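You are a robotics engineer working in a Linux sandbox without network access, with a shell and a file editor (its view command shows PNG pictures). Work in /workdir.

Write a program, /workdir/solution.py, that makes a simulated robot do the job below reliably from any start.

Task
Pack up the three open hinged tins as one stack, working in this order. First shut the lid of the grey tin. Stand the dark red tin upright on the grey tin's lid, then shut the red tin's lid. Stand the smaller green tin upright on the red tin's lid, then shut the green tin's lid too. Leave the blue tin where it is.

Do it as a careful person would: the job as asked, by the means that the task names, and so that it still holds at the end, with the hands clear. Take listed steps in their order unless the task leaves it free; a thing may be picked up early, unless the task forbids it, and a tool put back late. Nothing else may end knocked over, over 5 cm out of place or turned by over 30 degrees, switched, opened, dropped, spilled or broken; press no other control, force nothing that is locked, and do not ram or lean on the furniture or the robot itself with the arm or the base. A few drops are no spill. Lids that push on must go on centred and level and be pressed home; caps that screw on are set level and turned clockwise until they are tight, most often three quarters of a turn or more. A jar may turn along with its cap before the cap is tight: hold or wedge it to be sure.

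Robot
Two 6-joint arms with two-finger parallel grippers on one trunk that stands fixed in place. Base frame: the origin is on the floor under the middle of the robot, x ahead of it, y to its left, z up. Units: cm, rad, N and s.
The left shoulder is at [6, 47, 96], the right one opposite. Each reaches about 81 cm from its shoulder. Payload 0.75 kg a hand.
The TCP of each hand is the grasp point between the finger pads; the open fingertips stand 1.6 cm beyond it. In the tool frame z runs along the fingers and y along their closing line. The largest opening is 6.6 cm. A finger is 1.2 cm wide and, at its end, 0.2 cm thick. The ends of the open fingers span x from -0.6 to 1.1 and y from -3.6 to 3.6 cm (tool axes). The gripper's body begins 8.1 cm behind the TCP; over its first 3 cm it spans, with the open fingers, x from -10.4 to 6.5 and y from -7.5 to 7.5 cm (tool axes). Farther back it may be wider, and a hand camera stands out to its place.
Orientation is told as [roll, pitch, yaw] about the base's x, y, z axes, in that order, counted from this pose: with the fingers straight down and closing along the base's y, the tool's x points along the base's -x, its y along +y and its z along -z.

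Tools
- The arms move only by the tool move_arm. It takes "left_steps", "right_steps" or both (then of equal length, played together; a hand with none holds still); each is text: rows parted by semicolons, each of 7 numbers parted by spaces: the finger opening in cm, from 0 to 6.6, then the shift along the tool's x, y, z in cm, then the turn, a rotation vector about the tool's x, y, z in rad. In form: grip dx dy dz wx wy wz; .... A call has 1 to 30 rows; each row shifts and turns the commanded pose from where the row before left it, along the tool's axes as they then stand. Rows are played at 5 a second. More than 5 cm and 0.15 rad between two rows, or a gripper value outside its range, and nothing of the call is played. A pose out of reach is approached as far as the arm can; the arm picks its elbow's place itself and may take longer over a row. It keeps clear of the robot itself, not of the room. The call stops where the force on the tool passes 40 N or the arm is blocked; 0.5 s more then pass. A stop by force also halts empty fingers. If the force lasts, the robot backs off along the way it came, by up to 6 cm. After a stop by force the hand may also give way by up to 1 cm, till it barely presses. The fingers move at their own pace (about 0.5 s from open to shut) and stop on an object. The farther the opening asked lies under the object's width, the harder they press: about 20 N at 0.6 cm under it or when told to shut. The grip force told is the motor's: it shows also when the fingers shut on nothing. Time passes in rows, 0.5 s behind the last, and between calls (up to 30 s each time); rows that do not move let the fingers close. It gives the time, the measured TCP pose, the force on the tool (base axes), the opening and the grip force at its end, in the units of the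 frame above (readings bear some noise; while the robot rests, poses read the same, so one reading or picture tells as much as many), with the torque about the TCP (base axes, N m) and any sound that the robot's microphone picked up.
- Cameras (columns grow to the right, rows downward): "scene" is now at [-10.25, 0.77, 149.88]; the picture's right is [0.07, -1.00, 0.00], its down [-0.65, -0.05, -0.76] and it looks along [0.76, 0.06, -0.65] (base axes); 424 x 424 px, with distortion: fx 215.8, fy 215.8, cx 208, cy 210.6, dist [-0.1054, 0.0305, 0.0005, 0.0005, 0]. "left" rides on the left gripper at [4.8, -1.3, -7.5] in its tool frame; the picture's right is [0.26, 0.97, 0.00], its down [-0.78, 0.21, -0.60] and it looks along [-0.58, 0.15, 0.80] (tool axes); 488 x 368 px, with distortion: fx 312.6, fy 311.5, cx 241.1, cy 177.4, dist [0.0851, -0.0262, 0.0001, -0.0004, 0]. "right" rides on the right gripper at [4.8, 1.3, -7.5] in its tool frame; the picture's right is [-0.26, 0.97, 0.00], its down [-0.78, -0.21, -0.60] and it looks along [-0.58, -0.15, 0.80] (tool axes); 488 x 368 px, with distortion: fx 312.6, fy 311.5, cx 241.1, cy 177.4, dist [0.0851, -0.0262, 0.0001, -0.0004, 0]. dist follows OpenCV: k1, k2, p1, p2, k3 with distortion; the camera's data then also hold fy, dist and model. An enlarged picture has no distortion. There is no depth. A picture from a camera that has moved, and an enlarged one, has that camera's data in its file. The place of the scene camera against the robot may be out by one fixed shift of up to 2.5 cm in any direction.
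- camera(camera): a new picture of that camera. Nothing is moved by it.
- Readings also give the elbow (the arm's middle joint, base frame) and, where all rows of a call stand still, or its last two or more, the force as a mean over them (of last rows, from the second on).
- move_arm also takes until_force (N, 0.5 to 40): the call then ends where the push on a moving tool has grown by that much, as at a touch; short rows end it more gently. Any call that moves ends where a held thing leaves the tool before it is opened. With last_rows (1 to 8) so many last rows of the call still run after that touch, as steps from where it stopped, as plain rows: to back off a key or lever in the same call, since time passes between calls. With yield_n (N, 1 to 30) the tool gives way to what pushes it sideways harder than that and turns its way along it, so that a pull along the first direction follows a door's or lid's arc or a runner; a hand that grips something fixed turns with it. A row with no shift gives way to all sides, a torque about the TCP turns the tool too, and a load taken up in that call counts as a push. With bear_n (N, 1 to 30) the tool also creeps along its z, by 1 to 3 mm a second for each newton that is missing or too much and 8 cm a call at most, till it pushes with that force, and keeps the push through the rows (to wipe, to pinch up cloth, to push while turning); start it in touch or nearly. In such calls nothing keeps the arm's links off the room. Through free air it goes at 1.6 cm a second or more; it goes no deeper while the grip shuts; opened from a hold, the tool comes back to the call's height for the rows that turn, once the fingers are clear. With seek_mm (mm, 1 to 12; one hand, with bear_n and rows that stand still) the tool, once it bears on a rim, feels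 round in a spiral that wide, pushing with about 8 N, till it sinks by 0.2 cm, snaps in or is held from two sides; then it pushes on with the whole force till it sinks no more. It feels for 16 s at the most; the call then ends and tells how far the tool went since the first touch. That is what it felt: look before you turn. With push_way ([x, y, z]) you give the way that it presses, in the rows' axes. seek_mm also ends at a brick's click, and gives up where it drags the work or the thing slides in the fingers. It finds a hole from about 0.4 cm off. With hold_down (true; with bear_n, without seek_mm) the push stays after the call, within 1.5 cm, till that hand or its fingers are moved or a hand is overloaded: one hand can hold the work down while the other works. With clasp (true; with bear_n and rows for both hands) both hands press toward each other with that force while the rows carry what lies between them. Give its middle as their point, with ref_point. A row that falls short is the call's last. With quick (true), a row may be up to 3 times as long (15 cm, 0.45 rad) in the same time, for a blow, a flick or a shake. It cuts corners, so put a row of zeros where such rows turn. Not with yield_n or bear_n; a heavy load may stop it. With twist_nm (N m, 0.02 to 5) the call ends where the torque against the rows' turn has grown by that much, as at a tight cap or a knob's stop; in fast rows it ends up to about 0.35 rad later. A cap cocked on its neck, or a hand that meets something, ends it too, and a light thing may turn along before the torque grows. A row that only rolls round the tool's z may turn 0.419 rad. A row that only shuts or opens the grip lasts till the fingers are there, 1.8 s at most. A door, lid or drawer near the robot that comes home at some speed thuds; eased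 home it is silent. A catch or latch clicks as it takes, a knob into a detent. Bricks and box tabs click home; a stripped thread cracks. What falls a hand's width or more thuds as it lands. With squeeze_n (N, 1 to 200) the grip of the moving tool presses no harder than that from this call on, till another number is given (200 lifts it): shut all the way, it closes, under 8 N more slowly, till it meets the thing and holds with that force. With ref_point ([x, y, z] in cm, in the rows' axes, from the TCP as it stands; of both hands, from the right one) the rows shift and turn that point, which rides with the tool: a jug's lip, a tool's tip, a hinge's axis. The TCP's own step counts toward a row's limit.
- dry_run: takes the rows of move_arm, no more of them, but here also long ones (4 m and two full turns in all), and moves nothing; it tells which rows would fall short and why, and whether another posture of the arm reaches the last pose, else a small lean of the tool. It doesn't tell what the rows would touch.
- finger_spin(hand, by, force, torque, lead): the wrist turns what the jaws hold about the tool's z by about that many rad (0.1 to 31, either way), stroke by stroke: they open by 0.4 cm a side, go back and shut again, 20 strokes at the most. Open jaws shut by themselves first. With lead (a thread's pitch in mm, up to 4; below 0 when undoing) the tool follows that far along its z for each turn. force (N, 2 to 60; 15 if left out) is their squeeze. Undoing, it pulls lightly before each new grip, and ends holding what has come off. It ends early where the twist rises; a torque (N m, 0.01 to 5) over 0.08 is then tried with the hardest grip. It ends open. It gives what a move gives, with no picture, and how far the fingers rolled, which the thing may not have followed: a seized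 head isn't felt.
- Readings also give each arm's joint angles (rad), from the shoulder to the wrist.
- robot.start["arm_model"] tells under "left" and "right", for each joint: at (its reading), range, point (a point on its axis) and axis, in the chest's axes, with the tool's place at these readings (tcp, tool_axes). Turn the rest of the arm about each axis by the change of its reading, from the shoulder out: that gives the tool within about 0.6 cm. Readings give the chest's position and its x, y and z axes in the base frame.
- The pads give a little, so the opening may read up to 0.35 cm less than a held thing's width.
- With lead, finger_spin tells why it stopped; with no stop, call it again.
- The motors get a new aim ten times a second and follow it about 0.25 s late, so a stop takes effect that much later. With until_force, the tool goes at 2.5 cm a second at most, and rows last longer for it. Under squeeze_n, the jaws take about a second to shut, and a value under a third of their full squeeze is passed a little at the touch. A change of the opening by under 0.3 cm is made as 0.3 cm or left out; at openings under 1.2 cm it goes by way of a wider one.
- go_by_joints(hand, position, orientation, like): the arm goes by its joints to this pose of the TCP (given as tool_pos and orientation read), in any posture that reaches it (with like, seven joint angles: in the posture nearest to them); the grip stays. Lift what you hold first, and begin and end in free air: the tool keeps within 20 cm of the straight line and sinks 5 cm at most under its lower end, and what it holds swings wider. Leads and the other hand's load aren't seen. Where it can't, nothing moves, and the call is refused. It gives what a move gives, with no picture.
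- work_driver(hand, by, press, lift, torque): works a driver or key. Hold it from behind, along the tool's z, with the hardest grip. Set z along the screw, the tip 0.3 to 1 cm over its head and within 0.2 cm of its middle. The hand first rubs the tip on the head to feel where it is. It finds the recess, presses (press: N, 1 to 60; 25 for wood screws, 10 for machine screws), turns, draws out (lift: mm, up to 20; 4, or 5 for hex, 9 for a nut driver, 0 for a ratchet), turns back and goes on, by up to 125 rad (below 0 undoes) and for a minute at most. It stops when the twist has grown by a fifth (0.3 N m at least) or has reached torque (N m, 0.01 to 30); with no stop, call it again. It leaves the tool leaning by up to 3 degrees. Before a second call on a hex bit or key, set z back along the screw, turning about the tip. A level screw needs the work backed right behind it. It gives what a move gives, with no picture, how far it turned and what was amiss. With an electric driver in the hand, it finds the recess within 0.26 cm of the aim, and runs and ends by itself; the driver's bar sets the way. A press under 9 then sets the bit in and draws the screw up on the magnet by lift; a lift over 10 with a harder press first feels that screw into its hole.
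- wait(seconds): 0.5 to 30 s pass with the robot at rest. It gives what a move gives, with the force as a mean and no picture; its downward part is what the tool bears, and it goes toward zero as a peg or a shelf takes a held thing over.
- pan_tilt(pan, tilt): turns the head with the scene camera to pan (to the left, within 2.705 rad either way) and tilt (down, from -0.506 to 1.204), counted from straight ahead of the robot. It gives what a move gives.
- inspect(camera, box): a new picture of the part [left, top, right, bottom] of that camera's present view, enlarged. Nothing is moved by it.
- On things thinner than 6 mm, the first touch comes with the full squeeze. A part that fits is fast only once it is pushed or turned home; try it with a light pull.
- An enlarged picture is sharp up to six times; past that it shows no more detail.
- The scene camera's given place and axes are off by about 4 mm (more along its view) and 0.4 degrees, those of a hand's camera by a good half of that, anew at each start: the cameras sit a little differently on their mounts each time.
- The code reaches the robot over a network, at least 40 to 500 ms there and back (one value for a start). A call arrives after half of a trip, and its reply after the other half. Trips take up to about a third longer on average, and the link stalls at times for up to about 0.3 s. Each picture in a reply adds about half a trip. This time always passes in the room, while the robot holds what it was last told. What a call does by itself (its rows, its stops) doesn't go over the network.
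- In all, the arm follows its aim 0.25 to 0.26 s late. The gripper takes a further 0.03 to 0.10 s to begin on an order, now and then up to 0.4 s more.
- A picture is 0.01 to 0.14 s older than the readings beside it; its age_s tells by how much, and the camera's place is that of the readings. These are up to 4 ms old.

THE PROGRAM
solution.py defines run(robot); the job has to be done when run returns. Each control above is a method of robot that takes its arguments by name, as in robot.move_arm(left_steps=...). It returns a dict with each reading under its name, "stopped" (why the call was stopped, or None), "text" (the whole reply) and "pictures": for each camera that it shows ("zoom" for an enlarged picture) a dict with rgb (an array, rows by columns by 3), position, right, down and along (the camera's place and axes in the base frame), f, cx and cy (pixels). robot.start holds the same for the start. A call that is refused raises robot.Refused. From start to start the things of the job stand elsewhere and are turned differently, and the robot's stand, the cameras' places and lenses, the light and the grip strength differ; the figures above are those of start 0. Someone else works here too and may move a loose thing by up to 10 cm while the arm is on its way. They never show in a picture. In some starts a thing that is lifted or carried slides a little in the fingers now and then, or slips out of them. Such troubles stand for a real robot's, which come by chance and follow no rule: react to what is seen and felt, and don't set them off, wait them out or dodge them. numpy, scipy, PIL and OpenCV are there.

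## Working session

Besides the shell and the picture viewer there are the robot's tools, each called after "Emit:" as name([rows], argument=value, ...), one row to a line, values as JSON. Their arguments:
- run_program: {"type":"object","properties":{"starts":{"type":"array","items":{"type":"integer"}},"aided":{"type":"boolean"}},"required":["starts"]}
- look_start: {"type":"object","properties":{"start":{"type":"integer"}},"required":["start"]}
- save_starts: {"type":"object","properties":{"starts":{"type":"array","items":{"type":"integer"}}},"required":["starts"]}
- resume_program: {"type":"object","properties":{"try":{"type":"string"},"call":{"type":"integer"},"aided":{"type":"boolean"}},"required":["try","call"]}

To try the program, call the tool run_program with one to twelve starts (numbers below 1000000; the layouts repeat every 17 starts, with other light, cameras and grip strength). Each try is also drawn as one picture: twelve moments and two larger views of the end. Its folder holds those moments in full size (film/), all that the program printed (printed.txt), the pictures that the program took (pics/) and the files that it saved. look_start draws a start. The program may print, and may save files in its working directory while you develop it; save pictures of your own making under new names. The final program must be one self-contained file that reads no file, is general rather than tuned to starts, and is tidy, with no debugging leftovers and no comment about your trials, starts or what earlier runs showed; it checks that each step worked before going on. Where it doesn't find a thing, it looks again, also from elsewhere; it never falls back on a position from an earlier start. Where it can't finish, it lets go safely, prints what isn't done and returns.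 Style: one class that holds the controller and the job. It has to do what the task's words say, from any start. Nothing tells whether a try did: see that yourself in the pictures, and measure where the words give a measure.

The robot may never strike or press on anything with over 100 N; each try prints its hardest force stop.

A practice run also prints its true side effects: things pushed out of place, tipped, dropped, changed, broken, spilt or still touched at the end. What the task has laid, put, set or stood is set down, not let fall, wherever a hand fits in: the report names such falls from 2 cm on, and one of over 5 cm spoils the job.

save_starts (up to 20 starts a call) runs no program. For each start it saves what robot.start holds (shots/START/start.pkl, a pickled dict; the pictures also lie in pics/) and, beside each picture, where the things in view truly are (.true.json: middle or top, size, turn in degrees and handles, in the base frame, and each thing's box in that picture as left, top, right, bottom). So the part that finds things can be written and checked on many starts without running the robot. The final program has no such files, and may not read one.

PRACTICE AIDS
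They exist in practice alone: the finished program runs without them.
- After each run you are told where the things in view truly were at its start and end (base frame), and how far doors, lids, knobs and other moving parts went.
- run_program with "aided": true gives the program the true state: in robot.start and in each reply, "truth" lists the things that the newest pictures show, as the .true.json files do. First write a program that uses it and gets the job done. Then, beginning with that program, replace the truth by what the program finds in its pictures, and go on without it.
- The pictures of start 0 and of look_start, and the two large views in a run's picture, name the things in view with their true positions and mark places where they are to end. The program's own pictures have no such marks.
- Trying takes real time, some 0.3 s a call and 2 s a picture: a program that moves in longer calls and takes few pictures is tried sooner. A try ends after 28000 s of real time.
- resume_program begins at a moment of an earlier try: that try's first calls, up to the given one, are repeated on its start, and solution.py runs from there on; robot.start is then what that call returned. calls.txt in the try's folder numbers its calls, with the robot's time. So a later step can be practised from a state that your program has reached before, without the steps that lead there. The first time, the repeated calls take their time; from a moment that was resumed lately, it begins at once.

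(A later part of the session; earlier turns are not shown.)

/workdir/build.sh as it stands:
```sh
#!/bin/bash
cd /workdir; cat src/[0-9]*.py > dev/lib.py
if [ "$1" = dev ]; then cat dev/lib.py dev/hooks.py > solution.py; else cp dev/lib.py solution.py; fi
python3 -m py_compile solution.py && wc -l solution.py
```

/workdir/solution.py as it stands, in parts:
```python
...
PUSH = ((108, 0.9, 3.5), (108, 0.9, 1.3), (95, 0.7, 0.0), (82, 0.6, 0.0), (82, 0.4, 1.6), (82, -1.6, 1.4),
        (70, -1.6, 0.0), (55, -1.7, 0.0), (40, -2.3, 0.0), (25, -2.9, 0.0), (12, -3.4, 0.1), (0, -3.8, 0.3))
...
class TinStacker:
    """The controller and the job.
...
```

```bash
cd /workdir; cat src/40_plan.py src/50_job.py
```

```text
    # ----- planning -----

    def grips_on(self, name, lid, off_centre):
        """Ways to pinch an open tin by its lid or a wall, as poses of the tool in the tin's frame.

        Grips that lie off centre, toward the wrist, hold less well but reach farther.
        """
        length, width, height = SIZES[name]
        tin = Tin(name, np.zeros(3), np.eye(3), lid)
        hinge = hinge_of(tin)
        has_tall_contents = name == "red"
        depth, opening, cost = (0.2, 3.0, 3.0) if has_tall_contents else (1.5, 4.4, 0.3)
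        sites = [(np.array([0, (WALL - width) / 2, height - depth]), -Z, X, opening, cost)]
        sites += [(np.array([side * (length - WALL) / 2, -0.3, height - depth]), -Z, Y, opening, cost + 0.2)
                  for side in (-1, 1)]
        if lid > LID_OPEN - 0.4:
            sites.append((hinge.pos + hinge.rot @ (0, 2.3 - width, LID_THICK / 2), hinge.rot[:, 1], X, 6.0, 0.0))
        grips = []
        for (point, inward, along, opening, cost), lean, flip in itertools.product(
                sites, np.radians(range(-70, 71, 10)), (1, -1)):
            fingers, closing = inward * np.cos(lean) + along * np.sin(lean), flip * np.cross(inward, along)
            rot = np.column_stack([np.cross(closing, fingers), closing, fingers])
            centres, radii = self.tool_spheres(opening)
            for aside in np.sign(lean) * (np.array([0, -1, 1, -2, -3]) - off_centre):
                hold = Pose(point + aside * along, rot)
                way_in = backed_off(hold, np.array([[0], [2], [4]])).pos[:, None] + centres @ rot.T
                if abs(aside) <= 3 and clearance(way_in, radii, hollow_parts_of(tin)).min() > 0.9:
                    grips += [Grip(hand, hold, opening, cost + 0.1 * abs(aside) + 0.3 * lean ** 2) for hand in HANDS]
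                    break
        return grips

    def grip_costs(self, grips, tin):
        """For each grip the arm's strain in reaching a tin at this pose; inf where it can't, or would touch."""
        costs = np.full(len(grips), np.inf)
        for hand in {grip.hand for grip in grips}:
            mine = np.flatnonzero([grip.hand == hand for grip in grips])
            poses = chain(tin, stacked([grips[index].hold for index in mine]))
            strain = np.maximum.reduce([self.strain(hand, pose) for pose in
                                        (poses, backed_off(poses, STANDOFF), raised(poses, HOVER))])
            poses, mine, strain = Pose(*(part[strain < 1] for part in poses)), mine[strain < 1], strain[strain < 1]
            if len(mine):
                gaps = np.minimum.reduce([clearance(*self.arm_spheres(hand, pose, 6.0), self.obstacles(hand, tin.name))
                                          for pose in (poses, backed_off(poses, STANDOFF))])
                costs[mine] = np.where(gaps > 1.2, strain ** 2 + np.maximum(3 - gaps, 0) / 2, np.inf)
        return costs

    def carry_way(self, grip, tin, goal):
        """Poses of the tool that carry a tin, as low as the things in between allow, to just over its goal."""
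        sweep = turn_vector(goal.rot @ tin.rot.T)
        centres, radii = self.tool_spheres(0.7)
        load = Tin(tin.name, np.zeros(3), np.eye(3), tin.lid)
        grid = np.array(list(itertools.product(np.linspace(-1, 1, 7), np.linspace(-1, 1, 5), (-1, 1))))
        centres = np.vstack([grip.hold.pos + centres @ grip.hold.rot.T]
                            + [box.centre + (grid * box.half) @ box.rot.T for box in parts_of(load)[:2]])
        radii = np.r_[radii - 1.2, np.zeros(2 * len(grid))]
        boxes = self.obstacles(grip.hand, tin.name)
        long_way = [-2 * np.pi * np.sign(sweep[2])] if abs(sweep[2]) > 2 else []
        for extra in [0.0] + long_way:
            span = np.linalg.norm((goal.pos - tin.pos)[:2]) + 10 * abs(sweep[2] + extra)
            share = np.linspace(0, 1, int(span / 1.2) + 2)[:, None]
            rots = turn(share * extra * Z) @ turn(share * sweep) @ tin.rot
            places = (tin.pos + share * (goal.pos - tin.pos)) * (1, 1, 0) + (self.worktop + HOVER) * Z
            places[-1, 2] = goal.pos[2] + HOVER
            for _ in range(60):
                tight = clearance(places[:, None] + centres @ np.swapaxes(rots, 1, 2), radii, boxes) < HOVER - 0.4
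                if not tight.any():
                    break
                places[tight, 2] += 0.5
            apart = np.maximum(np.abs(share - share.T) * span - 1.3, 0)
            places[:, 2] = np.max(places[:, 2] - 2 * apart, axis=1)
            way = chain(Pose(places, rots), grip.hold)
            joints = self.joints_for(grip.hand, way)
            if (self.strain(grip.hand, way).max() < (1.35 if self.held else 1.05)
                    and np.abs(np.diff(joints, axis=0)).max() < 1
                    and clearance(*self.arm_spheres(grip.hand, way, 0.7), boxes).min() > 1):
                return [Pose(*pose) for pose in zip(*way)]
        return None

    def best_grip(self, grips, tin, goal):
        """The cost and the grip that best bring a tin to a goal, or None."""
        costs = self.grip_costs(grips, tin) + self.grip_costs(grips, goal) + [grip.cost for grip in grips]
        for index in np.argsort(costs)[:8]:
            grip = grips[index]
            if (np.isfinite(costs[index]) and self.carry_way(grip, tin, goal)
                    and self.route(grip.hand, backed_off(chain(tin, grip.hold), STANDOFF))):
                return costs[index], grip
        return None

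    def place_on(self, name, below, swing):
        """A tin as it would stand in the middle of another's lid, turned by so much against it."""
        base = self.tins[below]
        return self.tins[name]._replace(pos=np.r_[base.pos[:2], top_of(base)],
                                        rot=turn((yaw_of(base.rot) + swing) * Z))

    def free_spots(self, tin, rot, step):
        """Places and turns, on a grid of so many cm, at which a tin would stand on the worktop clear of the others."""
        spots = []
        for x, y, swing in itertools.product(range(30, 62, step), range(-30, 31, step),
                                             np.radians(np.arange(0, 360, 7.5 * step))):
            spot = tin._replace(pos=np.array([x, y, self.worktop]), rot=turn(swing * Z) @ rot)
            corners = np.vstack([corners_of(box) for box in parts_of(spot)[:2]])
            inside = min(cv2.pointPolygonTest(self.worktop_points, corner[:2].tolist(), True) for corner in corners[:8])
            if inside > -0.8 and clearance(np.r_[corners, [spot.pos]], 0, self.parts_but(tin.name)) > 3.5 + step / 2:
                spots.append(spot)
        return spots

    def stopover(self, grips, tin, goals, step):
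        """A grip and a free place on the worktop from which a second grip brings the tin to a goal, or None."""
        own = np.array([grip.cost for grip in grips])
        first = self.grip_costs(grips, tin) + own
        second = np.min([self.grip_costs(grips, goal) + own + cost for cost, _, goal in goals], axis=0)
        if not (np.isfinite(first).any() and np.isfinite(second).any()):
            return None
        useful = np.isfinite(first) | np.isfinite(second)
        grips, first, second = list(itertools.compress(grips, useful)), first[useful], second[useful]
        found = []
        for spot in self.free_spots(tin, goals[0][2].rot, step):
            there = self.grip_costs(grips, spot)
            cost = np.min(first + there) + np.min(second + there) + 0.01 * np.linalg.norm(spot.pos - tin.pos)
            if np.isfinite(cost):
                found.append((cost, spot))
        for _, spot in sorted(found, key=lambda entry: entry[0])[:12]:
            carry = self.best_grip(grips, tin, spot)
            if carry and any(self.best_grip(grips, spot, goal) for _, _, goal in goals):
                return carry[1], spot
        return None

    def goals_on(self, name, below, swings, dearest_push):
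        """The cost, the swing and the pose for each way to stand a tin on another so that it can then be shut."""
        goals = []
        for swing in np.radians(swings):
            goal = self.place_on(name, below, swing)
            push = self.best_push(goal)
            if push and push[0] < dearest_push:
                goals.append((push[0] + 4 * abs(np.sin(swing)) + (np.cos(swing) < 0), swing, goal))
        return goals

    @staticmethod
    def pushing_attitudes():
        headings, leans = np.radians(range(-90, 91, 15)), np.radians((25, 40, 55, 70))
        for hand, heading, lean in itertools.product(HANDS, headings, leans):
            yield hand, lean, turn(heading * Z) @ turn(-lean * Y) @ DOWN

    @staticmethod
    def push_way(tin, rot):
        """The poses in which the shut fingertips of a tool, held at one attitude, push a lid round its hinge."""
        way = []
        for angle, beyond, gap in PUSH:
            hinge = hinge_of(tin._replace(lid=np.radians(angle)))
            tip = min((rot @ (x, 0, 1.6) for x in (-0.6, 1.1)), key=lambda corner: corner @ hinge.rot[:, 2])
            way.append(Pose(hinge.pos + hinge.rot @ (0, -SIZES[tin.name][1] - beyond, LID_THICK + gap) - tip, rot))
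        return way

    def best_push(self, tin):
        """The cost, the hand, and its poses before and after pushing a lid shut, or None."""
        best, tin = None, tin._replace(lid=LID_OPEN)
        for hand, lean, rot in self.pushing_attitudes():
            way = self.push_way(tin, rot)
            start, end = raised(backed_off(way[0], 3.5), 1), raised(backed_off(way[-1], 3), 4.5)
            poses = stacked([*way, end, start])
            strain = self.strain(hand, poses).max()
            facing = -rot[:, 2] @ hinge_of(tin).rot[:, 2]
            hiding = max(unit(tin.pos - self.head["position"]) @ rot[:, 2] - 0.7, 0)
            cost = strain ** 2 + 0.5 * (1 - facing) + 0.7 * (lean - 0.5) ** 2 + 1.5 * hiding + AWKWARD * (strain > 1)
            if facing < 0.2 or strain > 1.3 or (best and cost > best[0]):
                continue
            centres, radii = self.arm_spheres(hand, poses, 0.0)
            others = self.obstacles(hand, tin.name)
            gaps = [clearance(centres, radii, others).min(),
                    clearance(*self.arm_spheres(hand, way[0], WIDE_OPEN), others + parts_of(tin)) + 0.7,
                    clearance(*self.arm_spheres(hand, start, WIDE_OPEN), others + parts_of(tin)) - 1]
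            gaps += [clearance(spheres[12:], radii[12:], parts_of(tin._replace(lid=np.radians(angle))))
                     for spheres, (angle, _, _) in zip(centres, PUSH)]
            cost += 0.2 * max(3.5 - min(gaps), 0) + AWKWARD * (min(gaps) < 1.5)
            if min(gaps) > 0.7 and not (best and cost > best[0]):
                best = cost, hand, start, end
        return best

    def best_nudge(self, name, below):
        """The hand and the poses in which its shut fingertips push a tin to the middle of the one below, or None."""
        tin = self.tins[name]
        offset = ((tin.pos - self.tins[below].pos) @ tin.rot)[:2]
        axis = np.argmax(np.abs(offset))
        outward = np.sign(offset[axis]) * tin.rot[:, axis]
        side = tin.pos + (SIZES[name][axis] * outward + SIZES[name][2] * Z) / 2
        plans = []
        for hand, _, rot in self.pushing_attitudes():
            way = [Pose(side + gap * outward - 1.6 * rot[:, 2], rot) for gap in (6, 2, -abs(offset[axis]))]
            boxes = self.obstacles(hand)
            gaps = clearance(*self.arm_spheres(hand, stacked(way[:2]), 0.0), boxes)
            lower = [box for box in boxes if box.centre[2] < tin.pos[2]]
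            under = clearance(*self.arm_spheres(hand, way[2], 0.0), lower)
            strain, facing = self.strain(hand, stacked(way)).max(), -rot[:, 2] @ outward
            if strain < 1.1 and facing > 0.3 and min(*gaps, under) > 1.2:
                plans.append((strain ** 2 - facing, hand, way))
        return min(plans, key=lambda plan: plan[0])[1:] if plans else None

    # ----- the steps -----

    def locate_for(self, hand, poses):
        """Locate a hand, but take back as much of its twist as the poses ahead need to stay in reach."""
        self.locate_hand(hand)
        twist = turn_vector(self.twist[hand])
        for share in (1.0, 0.6, 0.3, 0.0):
            self.twist[hand] = turn(share * twist)
            if self.strain(hand, stacked(poses)).max() < 1.25:
                return

    def shut_lid(self, name):
        """Push a lid round its hinge with the shut fingertips; one that has stayed ajar is pressed home."""
        tin = self.tins[name]
        plan = self.best_push(tin)
        if plan is None:
            raise RuntimeError(f"no hand reaches the {name} tin's lid")
        _, hand, start, end = plan
        behind, near, *strokes = self.push_way(tin, start.rot)
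        self.travel(hand, start, name)
        self.expect_in_place(name)
        self.settle(hand, behind, 0.5, 1.5)
        is_wide_open = tin.lid > LID_OPEN - 0.2
        if is_wide_open:
            self.locate_by_tab(hand, tin)
        self.set_jaws(hand, 0.0)
        self.settle(hand, near, 0.3)
        for pose, (angle, _, _) in zip(strokes, PUSH[2:]):
            self.follow(hand, [pose], 0.7)
            if angle > 20 and self.hand_pose(hand).pos[2] > pose.pos[2] + 1.1:
                self.withdraw(hand)
                raise RuntimeError(f"the fingertips have ridden up over the {name} tin's lid")
            self.tins[name] = tin._replace(lid=min(tin.lid, np.radians(angle)))
        if not is_wide_open:
            self.touch_down(hand)
        self.settle(hand, raised(self.hand_pose(hand), 2.5), 1.2)
        self.follow(hand, [end], 1.5)

    def nudge(self, name, hand, way):
        """Push a shut tin, which is too wide for the jaws, by the middle of one side."""
        clear, near, home = way
        self.nudges_left -= 1
        self.set_jaws(hand, 0.0)
        self.travel(hand, clear, name)
        self.settle(hand, near, 0.3)
        self.glide(hand, [Pose(pos, home.rot) for pos in np.linspace(near.pos, home.pos, 8)])
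        self.follow(hand, [near, raised(clear, 2)], 1.2)

    def pick_up(self, name, grip):
        hand, pose = grip.hand, chain(self.tins[name], grip.hold)
        self.travel(hand, backed_off(pose, STANDOFF), name)
        self.locate_for(hand, [pose, raised(pose, HOVER)])
        self.set_jaws(hand, grip.opening)
        for distance, within in ((STANDOFF, 0.6), (3.5, 0.4)):
            self.settle(hand, backed_off(pose, distance), within, 1.5)
            if self.has_moved(name):
                self.withdraw(hand)
                raise RuntimeError(f"the {name} tin has moved")
        self.settle(hand, pose)
        self.set_jaws(hand, 0.0)
        if not 0.08 < self.state[hand + "_gripper_width"] < 1.3:
            self.set_jaws(hand, grip.opening)
            self.withdraw(hand)
            raise RuntimeError(f"the fingers missed the {name} tin")
        self.held = name, grip._replace(hold=chain(inverse(self.tins[name]), self.hand_pose(hand)))
        self.settle(hand, raised(self.hand_pose(hand), HOVER), 0.6)

    def carry(self, find_goal):
        """Bring the held tin over its goal, looking at both anew after the climb and at the end."""
        for _ in range(6):
            tin, goal, grip = self.watch_held(), find_goal(), self.held[1]
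            if np.linalg.norm((tin.pos - goal.pos)[:2]) < 1.5 and abs(yaw_of(goal.rot.T @ tin.rot)) < 0.15:
                return goal
            way = self.carry_way(grip, tin, goal)
            if way is None:
                raise RuntimeError(f"there is no way to carry the {tin.name} tin")
            now = self.hand_pose(grip.hand)
            heights = np.array([pose.pos[2] for pose in way])
            if heights.max() > now.pos[2] + 2.5:
                way = way[:np.argmax(heights > heights.max() - 0.6) + 1]
            self.glide(grip.hand, [raised(pose, max(0, min(now.pos[2], heights[-1]) - pose.pos[2])) for pose in way])
        raise RuntimeError(f"the {self.held[0]} tin does not arrive over its place")

    def set_down(self, goal):
        """Level the held tin over its goal, lower it till it stands and let go."""
        name, hand, aim = self.held[0], self.held[1].hand, raised(goal, 2.0)
        for looks_left in (2, 1, 0):
            tin = self.tins[name]
            sweep = turn_vector(aim.rot @ tin.rot.T)
            for share in (1.0, 0.6, 0.3, 0.0):
                pose = chain(aim._replace(rot=turn(share * sweep) @ tin.rot), self.held[1].hold)
                if self.strain(hand, pose) < 1.35:
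                    break
            if not looks_left or (np.linalg.norm(tin.pos - aim.pos) < 0.4 and np.linalg.norm(sweep) < 0.03):
                break
            self.settle(hand, pose, 0.3, 0.8)
            self.watch_held()
        for _ in range(2):
            self.touch_down(hand)
            tin = self.watch_held()
            if tin.pos[2] < goal.pos[2] + 1.0:
                break
        self.tins[name] = tin._replace(pos=np.r_[tin.pos[:2], goal.pos[2]], rot=turn(yaw_of(tin.rot) * Z))
        self.release()

    def touch_down(self, hand):
        """Let the hand sink till it, or the tin that it holds, bears lightly on what lies under it."""
        for _ in range(4):
            before = self.hand_pose(hand)
            self.send(hand, [np.zeros(6)] * 17, bear_n=2, push_way=(self.reading(hand).rot.T @ -Z).tolist())
            self.take_up_play(hand, [before, self.hand_pose(hand)])
            if before.pos[2] - self.hand_pose(hand).pos[2] < 3:
                return

    def is_holding(self):
        return self.held is not None and self.state[self.held[1].hand + "_gripper_width"] > 0.08

    def release(self):
        grip, self.held = self.held[1], None
        self.set_jaws(grip.hand, grip.opening)
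        self.withdraw(grip.hand)

    def withdraw(self, hand):
        """Lift the open fingers off a tin and draw them back."""
        pose = raised(self.hand_pose(hand), 3.5)
        self.follow(hand, [pose], 1.0)
        self.follow(hand, [backed_off(pose, 4.5)], 1.5)

    def move_tin(self, name, grip, find_goal):
        """Carry a tin to its goal; if that fails with the tin still in the fingers, put it back."""
        origin = self.tins[name]
        try:
            self.pick_up(name, grip)
            self.set_down(self.carry(find_goal))
        except RuntimeError:
            if self.is_holding():
                self.set_down(self.carry(lambda: origin))
            raise

    def stack(self, name, below):
        """Stand a tin on another, square to it if possible, by way of a stopover where no single grip will do."""
        tin = self.tins[name]
        centred = self.grips_on(name, tin.lid, 0.0)
        every = centred + self.grips_on(name, tin.lid, 3.0)

        def find_goal():
            if self.has_moved(below):
                self.find_again(below)
            return self.place_on(name, below, swing)

        for grips, *limits in ((centred, SQUARE, AWKWARD), (every, SQUARE, AWKWARD), (every, ANY_SWING, np.inf)):
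            goals = self.goals_on(name, below, *limits)
            carries = [(cost, swing, self.best_grip(grips, tin, goal)) for cost, swing, goal in goals]
            plans = [(cost + carry[0], swing, carry[1]) for cost, swing, carry in carries if carry]
            if plans:
                _, swing, grip = min(plans, key=lambda plan: plan[0])
                return self.move_tin(name, grip, find_goal)
            relay = goals and (self.stopover(grips, tin, goals, 4) or self.stopover(grips, tin, goals, 2))
            if relay:
                return self.move_tin(name, relay[0], lambda: relay[1])
        for hand in HANDS:
            self.sight_worktop(hand, (tin.pos + self.tins[below].pos) / 2 - 6 * X)
            self.park(hand)
        raise RuntimeError(f"no hand can bring the {name} tin to the {below} one")

    # ----- the job -----

    def offset_between(self, name, below):
        return np.linalg.norm((self.tins[name].pos - self.tins[below].pos)[:2])

    def steps_left(self):
        """What is still to do, in order: (words, method, its arguments)."""
        steps = []
        for name, below in (("grey", None), ("red", "grey"), ("green", "red")):
            tin = self.tins[name]
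            is_on = not below or self.support_of(tin) == below
            is_askew = below and self.offset_between(name, below) > OFF_CENTRE
            if not is_on or (is_askew and tin.lid > 1.2):
                steps.append((f"stand the {name} tin on the {below} one", self.stack, (name, below)))
            if tin.lid > LID_SHUT:
                steps.append((f"shut the {name} tin", self.shut_lid, (name,)))
            elif is_on and is_askew and self.nudges_left:
                plan = self.best_nudge(name, below)
                if plan:
                    steps.append((f"centre the {name} tin on the {below} one", self.nudge, (name, *plan)))
        return steps

    def report(self, undone):
        if undone:
            print("Not done: " + "; ".join(undone))
            return
        print("The three tins are stacked and shut.")
        for name, below in (("red", "grey"), ("green", "red")):
            offset = self.offset_between(name, below)
            if offset > OFF_CENTRE:
                print(f"The {name} tin stands {offset:.0f} cm off the middle of the {below} one.")

    def clear_hands(self):
        try:
            if self.is_holding():
                self.touch_down(self.held[1].hand)
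        finally:
            if self.held:
                self.release()
        for hand in HANDS:
            self.park(hand)

    def run(self):
        """Look, do the next step, and look again, so that each step is checked before the one after it."""
        undone, setbacks = ["find the tins"], 0
        for rounds_left in reversed(range(28)):
            try:
                self.clear_hands()
                if setbacks > 8:
                    break
                if self.landmarks is None:
                    self.first_survey()
                else:
                    self.survey()
                steps = self.steps_left()
                undone = [words for words, _, _ in steps]
                if not steps or not rounds_left:
                    break
                unsighted = [hand for hand in HANDS if not self.shifts_seen[hand]]
                if unsighted:
                    self.sight_worktop(unsighted[0], (self.tins["grey"].pos + self.tins["green"].pos) / 2 - 10 * X)
                    continue
                _, step, arguments = steps[0]
                step(*arguments)
            except (RuntimeError, self.robot.Refused) as trouble:
                print(f"Setback: {trouble}")
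                setbacks += 1
        self.report(undone)


def run(robot):
    TinStacker(robot).run()
```

```bash
cd /workdir; grep -n -i "touch\|shut\|ajar\|lid" runs/034_start756877/log.txt | cut -c1-200 | tail -30; cat runs/034_start756877/printed.txt | tail
```

```text
171: 230.3  touched [ 34.34  -9.7  107.23] [6.9, 6.6, 5.4]
172: 230.3  held#81  green [42.84 -9.59 92.57] yaw 89.2 tilt 1.6 lid 108.3 ag 1.00  w 0.65
177: 241.2  track#82 True green [41.96 -9.61 92.41] yaw 86.5 tilt 0.0 lid 106.5 ag 1.00  
178: 241.2  track#83 True red [50.04 10.34 98.69] yaw 89.5 tilt 0.0 lid 0.6 ag 1.00  
179: 241.2  track#84 True grey [49.69 10.21 92.42] yaw 89.7 tilt 0.0 lid 0.0 ag 0.96  
180: 241.2  track#85 True blue [72.1  10.22 92.42] yaw -90.5 tilt 0.0 lid 0.0 ag 0.96  
184: 247.8  moved?#86 False green [41.96 -9.61 92.41] yaw 86.5 tilt 0.0 lid 106.5 ag 1.00  
187: 252.0  moved?#88 False green [41.96 -9.61 92.41] yaw 86.5 tilt 0.0 lid 106.5 ag 1.00  
189: 253.8  moved?#89 False green [41.96 -9.61 92.41] yaw 86.5 tilt 0.0 lid 106.5 ag 1.00  
193: 259.2  held#90  green [41.69 -9.6  94.79] yaw 86.4 tilt 2.3 lid 107.2 ag 1.00  w 0.65
194: 259.2  moved?#91 False red [50.04 10.34 98.69] yaw 89.5 tilt 0.0 lid 0.6 ag 0.56  w 0.65
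197: 263.4  held#92  green [ 43.45  -5.36 107.44] yaw 86.7 tilt 2.2 lid 107.5 ag 1.00  w 0.65
198: 263.4  moved?#93 False red [50.04 10.34 98.69] yaw 89.5 tilt 0.0 lid 0.6 ag 1.00  w 0.65
205: 271.3  held#94  green [ 50.12  10.52 108.1 ] yaw 89.8 tilt 0.4 lid 107.9 ag 0.94  w 0.65
206: 271.3  moved?#95 False red [50.04 10.34 98.69] yaw 89.5 tilt 0.0 lid 0.6 ag 0.97  w 0.65
208: 273.2  held#96  green [ 49.97  10.47 106.79] yaw 89.1 tilt 0.4 lid 108.2 ag 0.91  w 0.65
209: 273.2  touching [ 43.86  10.34 118.56] [17.6, -12.1, 7.6]
210: 277.5  touched [ 43.71  10.42 116.97] [12.3, -7.5, 8.6]
211: 277.5  held#97  green [ 50.03  10.42 105.39] yaw 89.0 tilt 1.1 lid 108.3 ag 0.88  w 0.65
216: 290.6  track#98 True green [ 50.22  10.44 104.96] yaw 88.7 tilt 0.0 lid 106.7 ag 0.91  
217: 290.6  track#99 True red [50.04 10.35 98.69] yaw 89.7 tilt 0.0 lid 0.0 ag 0.97  
218: 290.6  track#100 True grey [49.7  10.19 92.42] yaw 89.7 tilt 0.0 lid 0.0 ag 1.00  
219: 290.6  track#101 True blue [72.03 10.19 92.42] yaw -89.6 tilt 0.0 lid 0.0 ag 0.69  
220: 290.6 SHUT green call 231
222: 295.0  moved?#102 False green [ 50.22  10.44 104.96] yaw 88.7 tilt 0.0 lid 106.7 ag 0.91  
224: 297.8  moved?#103 False green [ 50.22  10.44 104.96] yaw 88.7 tilt 0.0 lid 106.7 ag 0.88  
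243: 329.1  track#105 True green [ 50.37  10.47 104.96] yaw 88.6 tilt 0.0 lid 0.9 ag 0.93  
244: 329.1  track#106 True red [50.04 10.35 98.69] yaw 89.7 tilt 0.0 lid 0.0 ag 0.97  
245: 329.1  track#107 True grey [49.7  10.2  92.42] yaw 89.7 tilt 0.0 lid 0.0 ag 1.00  
246: 329.1  track#108 True blue [71.87 10.17 92.42] yaw -89.6 tilt 0.0 lid 29.8 ag 0.56  
The three tins are stacked and shut.
```

```bash
cd /workdir; cat dev/hooks.py; cat dev/fresh.txt; grep -n "SHUT" runs/034_start122079/log.txt runs/034_start88810/log.txt; ls runs/034_start88810
```

```text
# ================= development logging =================
import pickle, time, traceback
NAMES={'red':'mending tin','grey':'pocket change tin','green':'plant label tin','blue':'flower bulb tin'}
np.set_printoptions(precision=2,suppress=True,linewidth=200)
_LOG=[]; _REC=[]
def _log(s,*a): _LOG.append('%6.1f '%s.state.get('time_s',0)+' '.join(str(x) for x in a))
def _tin(t): return f"{t.name} {t.pos} yaw {np.degrees(yaw_of(t.rot)):.1f} tilt {np.degrees(tilt_of(t.rot)):.1f} lid {np.degrees(t.lid):.1f}"
def _true(s,name):
    d={t['name']:t for t in s.state.get('truth',[])}; m=NAMES[name]; o=''
    if m in d: o+=f" TRUE {d[m]['centre'][:2]} foot {d[m]['centre'][2]-SIZES[name][2]/2:.2f} yaw {d[m]['yaw']} tilt {d[m]['tilt']}"
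    if m+' lid' in d: o+=f" lid {d[m+' lid']['now']}"
    return o
def _wrap(name,after=None,before=None):
    f=getattr(TinStacker,name)
    def g(s,*a,**k):
        if before: before(s,*a,**k)
        t0=time.process_time()
        try: r=f(s,*a,**k)
        except Exception as e:
            _log(s,'!!',name,repr(e)[:200]); raise
        s._dt=time.process_time()-t0
        if after: after(s,r,*a,**k)
        return r
    setattr(TinStacker,name,g)
def _pic(s,r,camera,box=None):
    s._last=r; s._n=getattr(s,'_n',-1)+1
    _REC.append(dict(pic={k:v for k,v in r.items() if k not in('votes','smooth','hidden','rgb')},png=cv2.imencode('.png',r['rgb'])[1],hid=cv2.imencode('.png',np.uint8(r['hidden']))[1],camera=camera,
        tins={n:tuple(t) for n,t in s.tins.items()},worktop=s.worktop,truth=s.state.get('truth'),t=s.state.get('time_s')))
def _seen(tag):
    def f(s,r,name=None,*a,**k):
        name=name or s.held[0]; t=s.tins[name]; _REC[-1]['fit']=tuple(t); _REC[-1]['tag']=tag
        _log(s,f' {tag}#{s._n}',r if isinstance(r,(bool,np.bool_)) else '',_tin(t),'ag %.2f'%s.agreement(s._last,t),_true(s,name),('w %.2f'%s.state[s.held[1].hand+'_gripper_width']) if s.held else '')
    return f
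def _fol(s,r,hand,poses,pace):
    p=s.hand_pose(hand); e=p.pos-poses[-1].pos
    _log(s,'   mv',hand[0],poses[-1].pos,'err',e,'%.1f'%np.degrees(np.linalg.norm(turn_vector(p.rot.T@poses[-1].rot))),'F %.0f'%np.linalg.norm(s.state[hand+'_force']),'str %.2f'%s.strain(hand,p))
def _call(s,r,control,**k):
    s._calls=getattr(s,'_calls',0)+1
    for l in r['text'].split('\n'):
        if 'heard' in l or 'short' in l or 'slip' in l: _log(s,'   ~',l[:200])
    if r.get('stopped'): _log(s,'   STOPPED',r['stopped'],'call',s._calls)
_wrap('call',_call); _wrap('picture',_pic); _wrap('track',_seen('track')); _wrap('search',_seen('search')); _wrap('find_again',_seen('again')); _wrap('has_moved',_seen('moved?')); _wrap('watch_held',_seen('held')); _wrap('follow',_fol)
_wrap('locate_hand',lambda s,r,h:_log(s,f' locate#{s._n}',h,r,s.shift[h],np.degrees(turn_vector(s.twist[h]))))
_wrap('slide_match',lambda s,r,p,b,c,w:_log(s,f' tab#{s._n}','%.2f'%r[0],r[1]) if c=='brass' else None)
_wrap('set_jaws',lambda s,r,h,o:_log(s,'   jaws',h[0],o,s.state[h+'_gripper_width'],s.state[h+'_gripper_force']) if o<1 else None)
_wrap('shut_lid',None,lambda s,n:_log(s,'SHUT',n,'call',s._calls)); _wrap('stack',None,lambda s,n,b:_log(s,'STACK',n,b,'call',s._calls))
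_wrap('move_tin',None,lambda s,n,g,f:_log(s,'MOVE',n,g.hand,g.hold.pos,'z',g.hold.rot[:,2],'x',g.hold.rot[:,0],g.opening))
_wrap('release',None,lambda s:_log(s,' release',_true(s,s.held[0])))
_wrap('stopover',lambda s,r,*a:_log(s,' stopover',a[-1],r and _tin(r[1]),'%.1fs'%s._dt))
def run(robot):
    s=TinStacker(robot)
    try: s.run()
    except Exception: _LOG.append(traceback.format_exc()); raise
    finally:
        open('log.txt','w').write('\n'.join(_LOG)+'\n'); pickle.dump(_REC,open('rec.pkl','wb')); pickle.dump(s.worktop_points,open('hull.pkl','wb'))

_wrap('touch_down',lambda s,r,h:_log(s,' touched',s.hand_pose(h).pos,s.state[h+'_force']),lambda s,h:_log(s,' touching',s.hand_pose(h).pos,s.state[h+'_force']))

_MOVES=[]
def _mv(s,r,control,**k):
    if control=='move_arm':
        _MOVES.append(dict(k=k,r={a:b for a,b in r.items() if a not in('pictures','truth')},held=bool(s.held)))
_wrap('call',_mv)
_run0=run
def run(robot):
    _MOVES.append({a:b for a,b in robot.start.items() if a not in('pictures','truth')})
    try: _run0(robot)
    finally: pickle.dump(_MOVES,open('moves.pkl','wb'))
[142855, 149030, 3681, 972552, 7628, 235053, 863581, 241758, 186478, 973668, 187184, 324009, 351135, 223280, 602453, 977802, 756877]
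[665688, 757000, 790131, 378158, 75256, 347022, 397604, 913623, 342686, 537315, 777584, 353527, 207556, 537845, 528162, 786788, 197929]
[696590, 220648, 134309, 843672, 275863, 914716, 516657, 385376, 572678, 396978, 586268, 281222, 865794, 517373, 122079, 658750, 835506]
[342812, 199427, 891617, 88810, 700030, 167564, 805123, 769514, 346296, 540701, 181659, 804011, 55782, 91895, 670903, 596116, 453908]
runs/034_start122079/log.txt:20:  31.4 SHUT grey call 29
runs/034_start122079/log.txt:87: 131.3 SHUT red call 94
runs/034_start122079/log.txt:161: 238.4 SHUT green call 166
runs/034_start88810/log.txt:19:  22.0 SHUT grey call 28
runs/034_start88810/log.txt:86: 107.7 SHUT red call 93
runs/034_start88810/log.txt:160: 198.6 SHUT green call 165
calls.txt
film
film.png
hull.pkl
log.txt
moves.pkl
pics
printed.txt
rec.pkl
solution.py
```

```bash
cd /workdir; ./build.sh dev; cat >> solution.py <<'EOF'

# test only: the first push of each lid stops short, so that the retry is exercised
_shut=TinStacker.shut_lid; _FULL=PUSH; _DONE=set()
def _short(s,name):
    global PUSH
    if name not in _DONE:
        _DONE.add(name); PUSH=_FULL[:-2]+((20,-3.1,0.0),(18,-3.2,0.0))
    try: _shut(s,name)
    finally: PUSH=_FULL
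TinStacker.shut_lid=_short
EOF
python3 -m py_compile solution.py; head -5 runs/034_start88810/calls.txt; sed -n 25,32p runs/034_start88810/calls.txt | cut -c1-120
```

```text
1357 solution.py
1 1.2 s pan_tilt
2 1.3 s inspect
3 1.5 s inspect
4 1.7 s inspect
5 2.1 s inspect
25 22.1 s inspect
26 22.7 s inspect
27 23.3 s inspect
28 23.8 s inspect
29 28.3 s move_arm
30 28.4 s inspect
31 30.7 s move_arm
32 30.8 s inspect
```

Emit:
run_program(starts=[88810,122079,700030])

```text
start 88810: the program ran to its end; ended at 239 s after 193 calls; force stops 0; side effects: none; picture: runs/035_start88810/film.png
truly, at the start (base frame, cm): pocket change tin lid middle [27.5, 5.0, 101.4], turned to 108.0 degrees (shut 0.0, open 108.0); mending tin middle [31.8, 23.0, 94.2], turned 90.0 degrees; mending tin lid middle [25.5, 23.0, 101.4], turned to 108.0 degrees (shut 0.0, open 108.0); plant label tin middle [39.6, -15.3, 94.7], turned -14.0 degrees; plant label tin lid middle [40.9, -9.8, 101.9], turned to 108.0 degrees (shut 0.0, open 108.0); thread spool middle [33.1, 18.1, 93.6], turned 97.0 degrees; plant label middle [38.9, -17.5, 92.0], turned -14.0 degrees; plant label middle [39.4, -15.6, 92.0], turned -13.0 degrees; plant label middle [39.9, -13.6, 92.0], turned -14.0 degrees; pan cabinet drawer middle [48.5, 39.0, 77.0], slid to 0.0 (shut 0.0, open 39.2)
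truly, at the end (base frame, cm): pocket change tin lid middle [34.0, 5.0, 97.3], turned to -0.0 degrees (shut 0.0, open 108.0); mending tin middle [34.0, 4.5, 100.5], turned 90.0 degrees; mending tin lid middle [34.2, 4.5, 103.6], turned to -0.0 degrees (shut 0.0, open 108.0); plant label tin middle [34.2, 4.4, 107.3], turned 91.0 degrees; plant label tin lid middle [34.4, 4.4, 110.9], turned to -0.0 degrees (shut 0.0, open 108.0)
truly, parts that move: pocket change tin lid turns from 0 (shut) to 108 (open) degrees: 108 at the start, -0 to 108 on the way, -0 at the end; mending tin lid turns from 0 (shut) to 108 (open) degrees: 108 at the start, -0 to 108 on the way, -0 at the end; plant label tin lid turns from 0 (shut) to 108 (open) degrees: 108 at the start, -0 to 108 on the way, -0 at the end; pan cabinet drawer slides from 0 (shut) to 392 (open) mm: 0 at the start, 0 to 0 on the way, 0 at the end; flower bulb tin lid turns from 0 (shut) to 108 (open) degrees: -0 at the start, -0 to -0 on the way, -0 at the end; food box cabinet drawer slides from 0 (shut) to 392 (open) mm: 0 at the start, 0 to 0 on the way, 0 at the end
The three tins are stacked and shut.

start 122079: the program ran to its end; ended at 530 s after 395 calls; force stops 0; side effects: none; picture: runs/035_start122079/film.png
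truly, at the start (base frame, cm): pocket change tin lid middle [27.5, 5.0, 101.4], turned to 108.0 degrees (shut 0.0, open 108.0); mending tin middle [31.8, 23.0, 94.2], turned 90.0 degrees; mending tin lid middle [25.5, 23.0, 101.4], turned to 108.0 degrees (shut 0.0, open 108.0); plant label tin middle [39.6, -15.3, 94.7], turned -14.0 degrees; plant label tin lid middle [40.9, -9.8, 101.9], turned to 108.0 degrees (shut 0.0, open 108.0); thread spool middle [33.1, 18.1, 93.6], turned 97.0 degrees; thread spool middle [33.1, 22.4, 93.6], turned 83.0 degrees; pocket change tin middle [33.8, 5.0, 94.2], turned 90.0 degrees; brass token middle [35.7, 8.2, 92.0], turned 86.0 degrees; brass token middle [35.6, 4.1, 92.0], turned 93.0 degrees; brass token middle [35.4, 0.4, 92.0], turned 90.0 degrees; flower bulb tin lid middle [56.0, 5.0, 98.4], turned to -0.0 degrees (shut 0.0, open 108.0); plant label middle [38.9, -17.5, 92.0], turned -14.0 degrees; plant label middle [39.4, -15.6, 92.0], turned -13.0 degrees; flower bulb tin middle [55.8, 5.0, 94.7], turned 90.0 degrees; plant label middle [39.9, -13.6, 92.0], turned -14.0 degrees
truly, at the end (base frame, cm): pocket change tin lid middle [34.0, 5.0, 97.3], turned to -0.0 degrees (shut 0.0, open 108.0); mending tin middle [34.0, 5.0, 100.5], turned 90.0 degrees; mending tin lid middle [34.2, 5.0, 103.6], turned to -0.0 degrees (shut 0.0, open 108.0); plant label tin middle [34.3, 5.2, 107.3], turned 90.0 degrees; plant label tin lid middle [34.6, 5.1, 110.9], turned to -0.0 degrees (shut 0.0, open 108.0)
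truly, parts that move: pocket change tin lid turns from 0 (shut) to 108 (open) degrees: 108 at the start, -0 to 108 on the way, -0 at the end; mending tin lid turns from 0 (shut) to 108 (open) degrees: 108 at the start, -0 to 108 on the way, -0 at the end; plant label tin lid turns from 0 (shut) to 108 (open) degrees: 108 at the start, -0 to 108 on the way, -0 at the end; flower bulb tin lid turns from 0 (shut) to 108 (open) degrees: -0 at the start, -0 to -0 on the way, -0 at the end; pan cabinet drawer slides from 0 (shut) to 392 (open) mm: 0 at the start, 0 to 0 on the way, 0 at the end; food box cabinet drawer slides from 0 (shut) to 392 (open) mm: 0 at the start, 0 to 0 on the way, 0 at the end
Setback: there is no way to carry the green tin
Setback: there is no way to carry the green tin
Setback: the green tin cannot be found
Setback: the green tin cannot be found
Setback: the green tin cannot be found
Setback: the green tin cannot be found
Setback: the green tin has moved
The three tins are stacked and shut.

start 700030: the program ran to its end; ended at 340 s after 247 calls; force stops 0; side effects: none; picture: runs/035_start700030/film.png
truly, at the start (base frame, cm): pocket change tin lid middle [40.1, 5.0, 101.4], turned to 108.0 degrees (shut 0.0, open 108.0); mending tin middle [44.4, 23.0, 94.2], turned 90.0 degrees; mending tin lid middle [38.1, 23.0, 101.4], turned to 108.0 degrees (shut 0.0, open 108.0); plant label tin middle [51.7, -18.8, 94.7], turned -172.0 degrees; plant label tin lid middle [52.5, -24.4, 101.9], turned to 108.0 degrees (shut 0.0, open 108.0); thread spool middle [45.7, 18.1, 93.6], turned 97.0 degrees; plant label middle [52.1, -20.5, 92.0], turned -172.0 degrees; plant label middle [51.8, -18.5, 92.0], turned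 -172.0 degrees
truly, at the end (base frame, cm): pocket change tin lid middle [46.6, 5.0, 97.3], turned to -0.0 degrees (shut 0.0, open 108.0); mending tin middle [46.8, 4.8, 100.5], turned 90.0 degrees; mending tin lid middle [47.0, 4.8, 103.6], turned to -0.0 degrees (shut 0.0, open 108.0); plant label tin middle [47.7, 5.0, 107.3], turned 90.0 degrees; plant label tin lid middle [47.9, 5.0, 110.9], turned to -0.0 degrees (shut 0.0, open 108.0)
truly, parts that move: pocket change tin lid turns from 0 (shut) to 108 (open) degrees: 108 at the start, -0 to 108 on the way, -0 at the end; mending tin lid turns from 0 (shut) to 108 (open) degrees: 108 at the start, -0 to 108 on the way, -0 at the end; plant label tin lid turns from 0 (shut) to 108 (open) degrees: 108 at the start, -0 to 108 on the way, -0 at the end; flower bulb tin lid turns from 0 (shut) to 108 (open) degrees: -0 at the start, -0 to -0 on the way, -0 at the end; food box cabinet drawer slides from 0 (shut) to 392 (open) mm: 0 at the start, 0 to 0 on the way, 0 at the end; pan cabinet drawer slides from 0 (shut) to 392 (open) mm: 0 at the start, 0 to 0 on the way, 0 at the end
The three tins are stacked and shut.
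```

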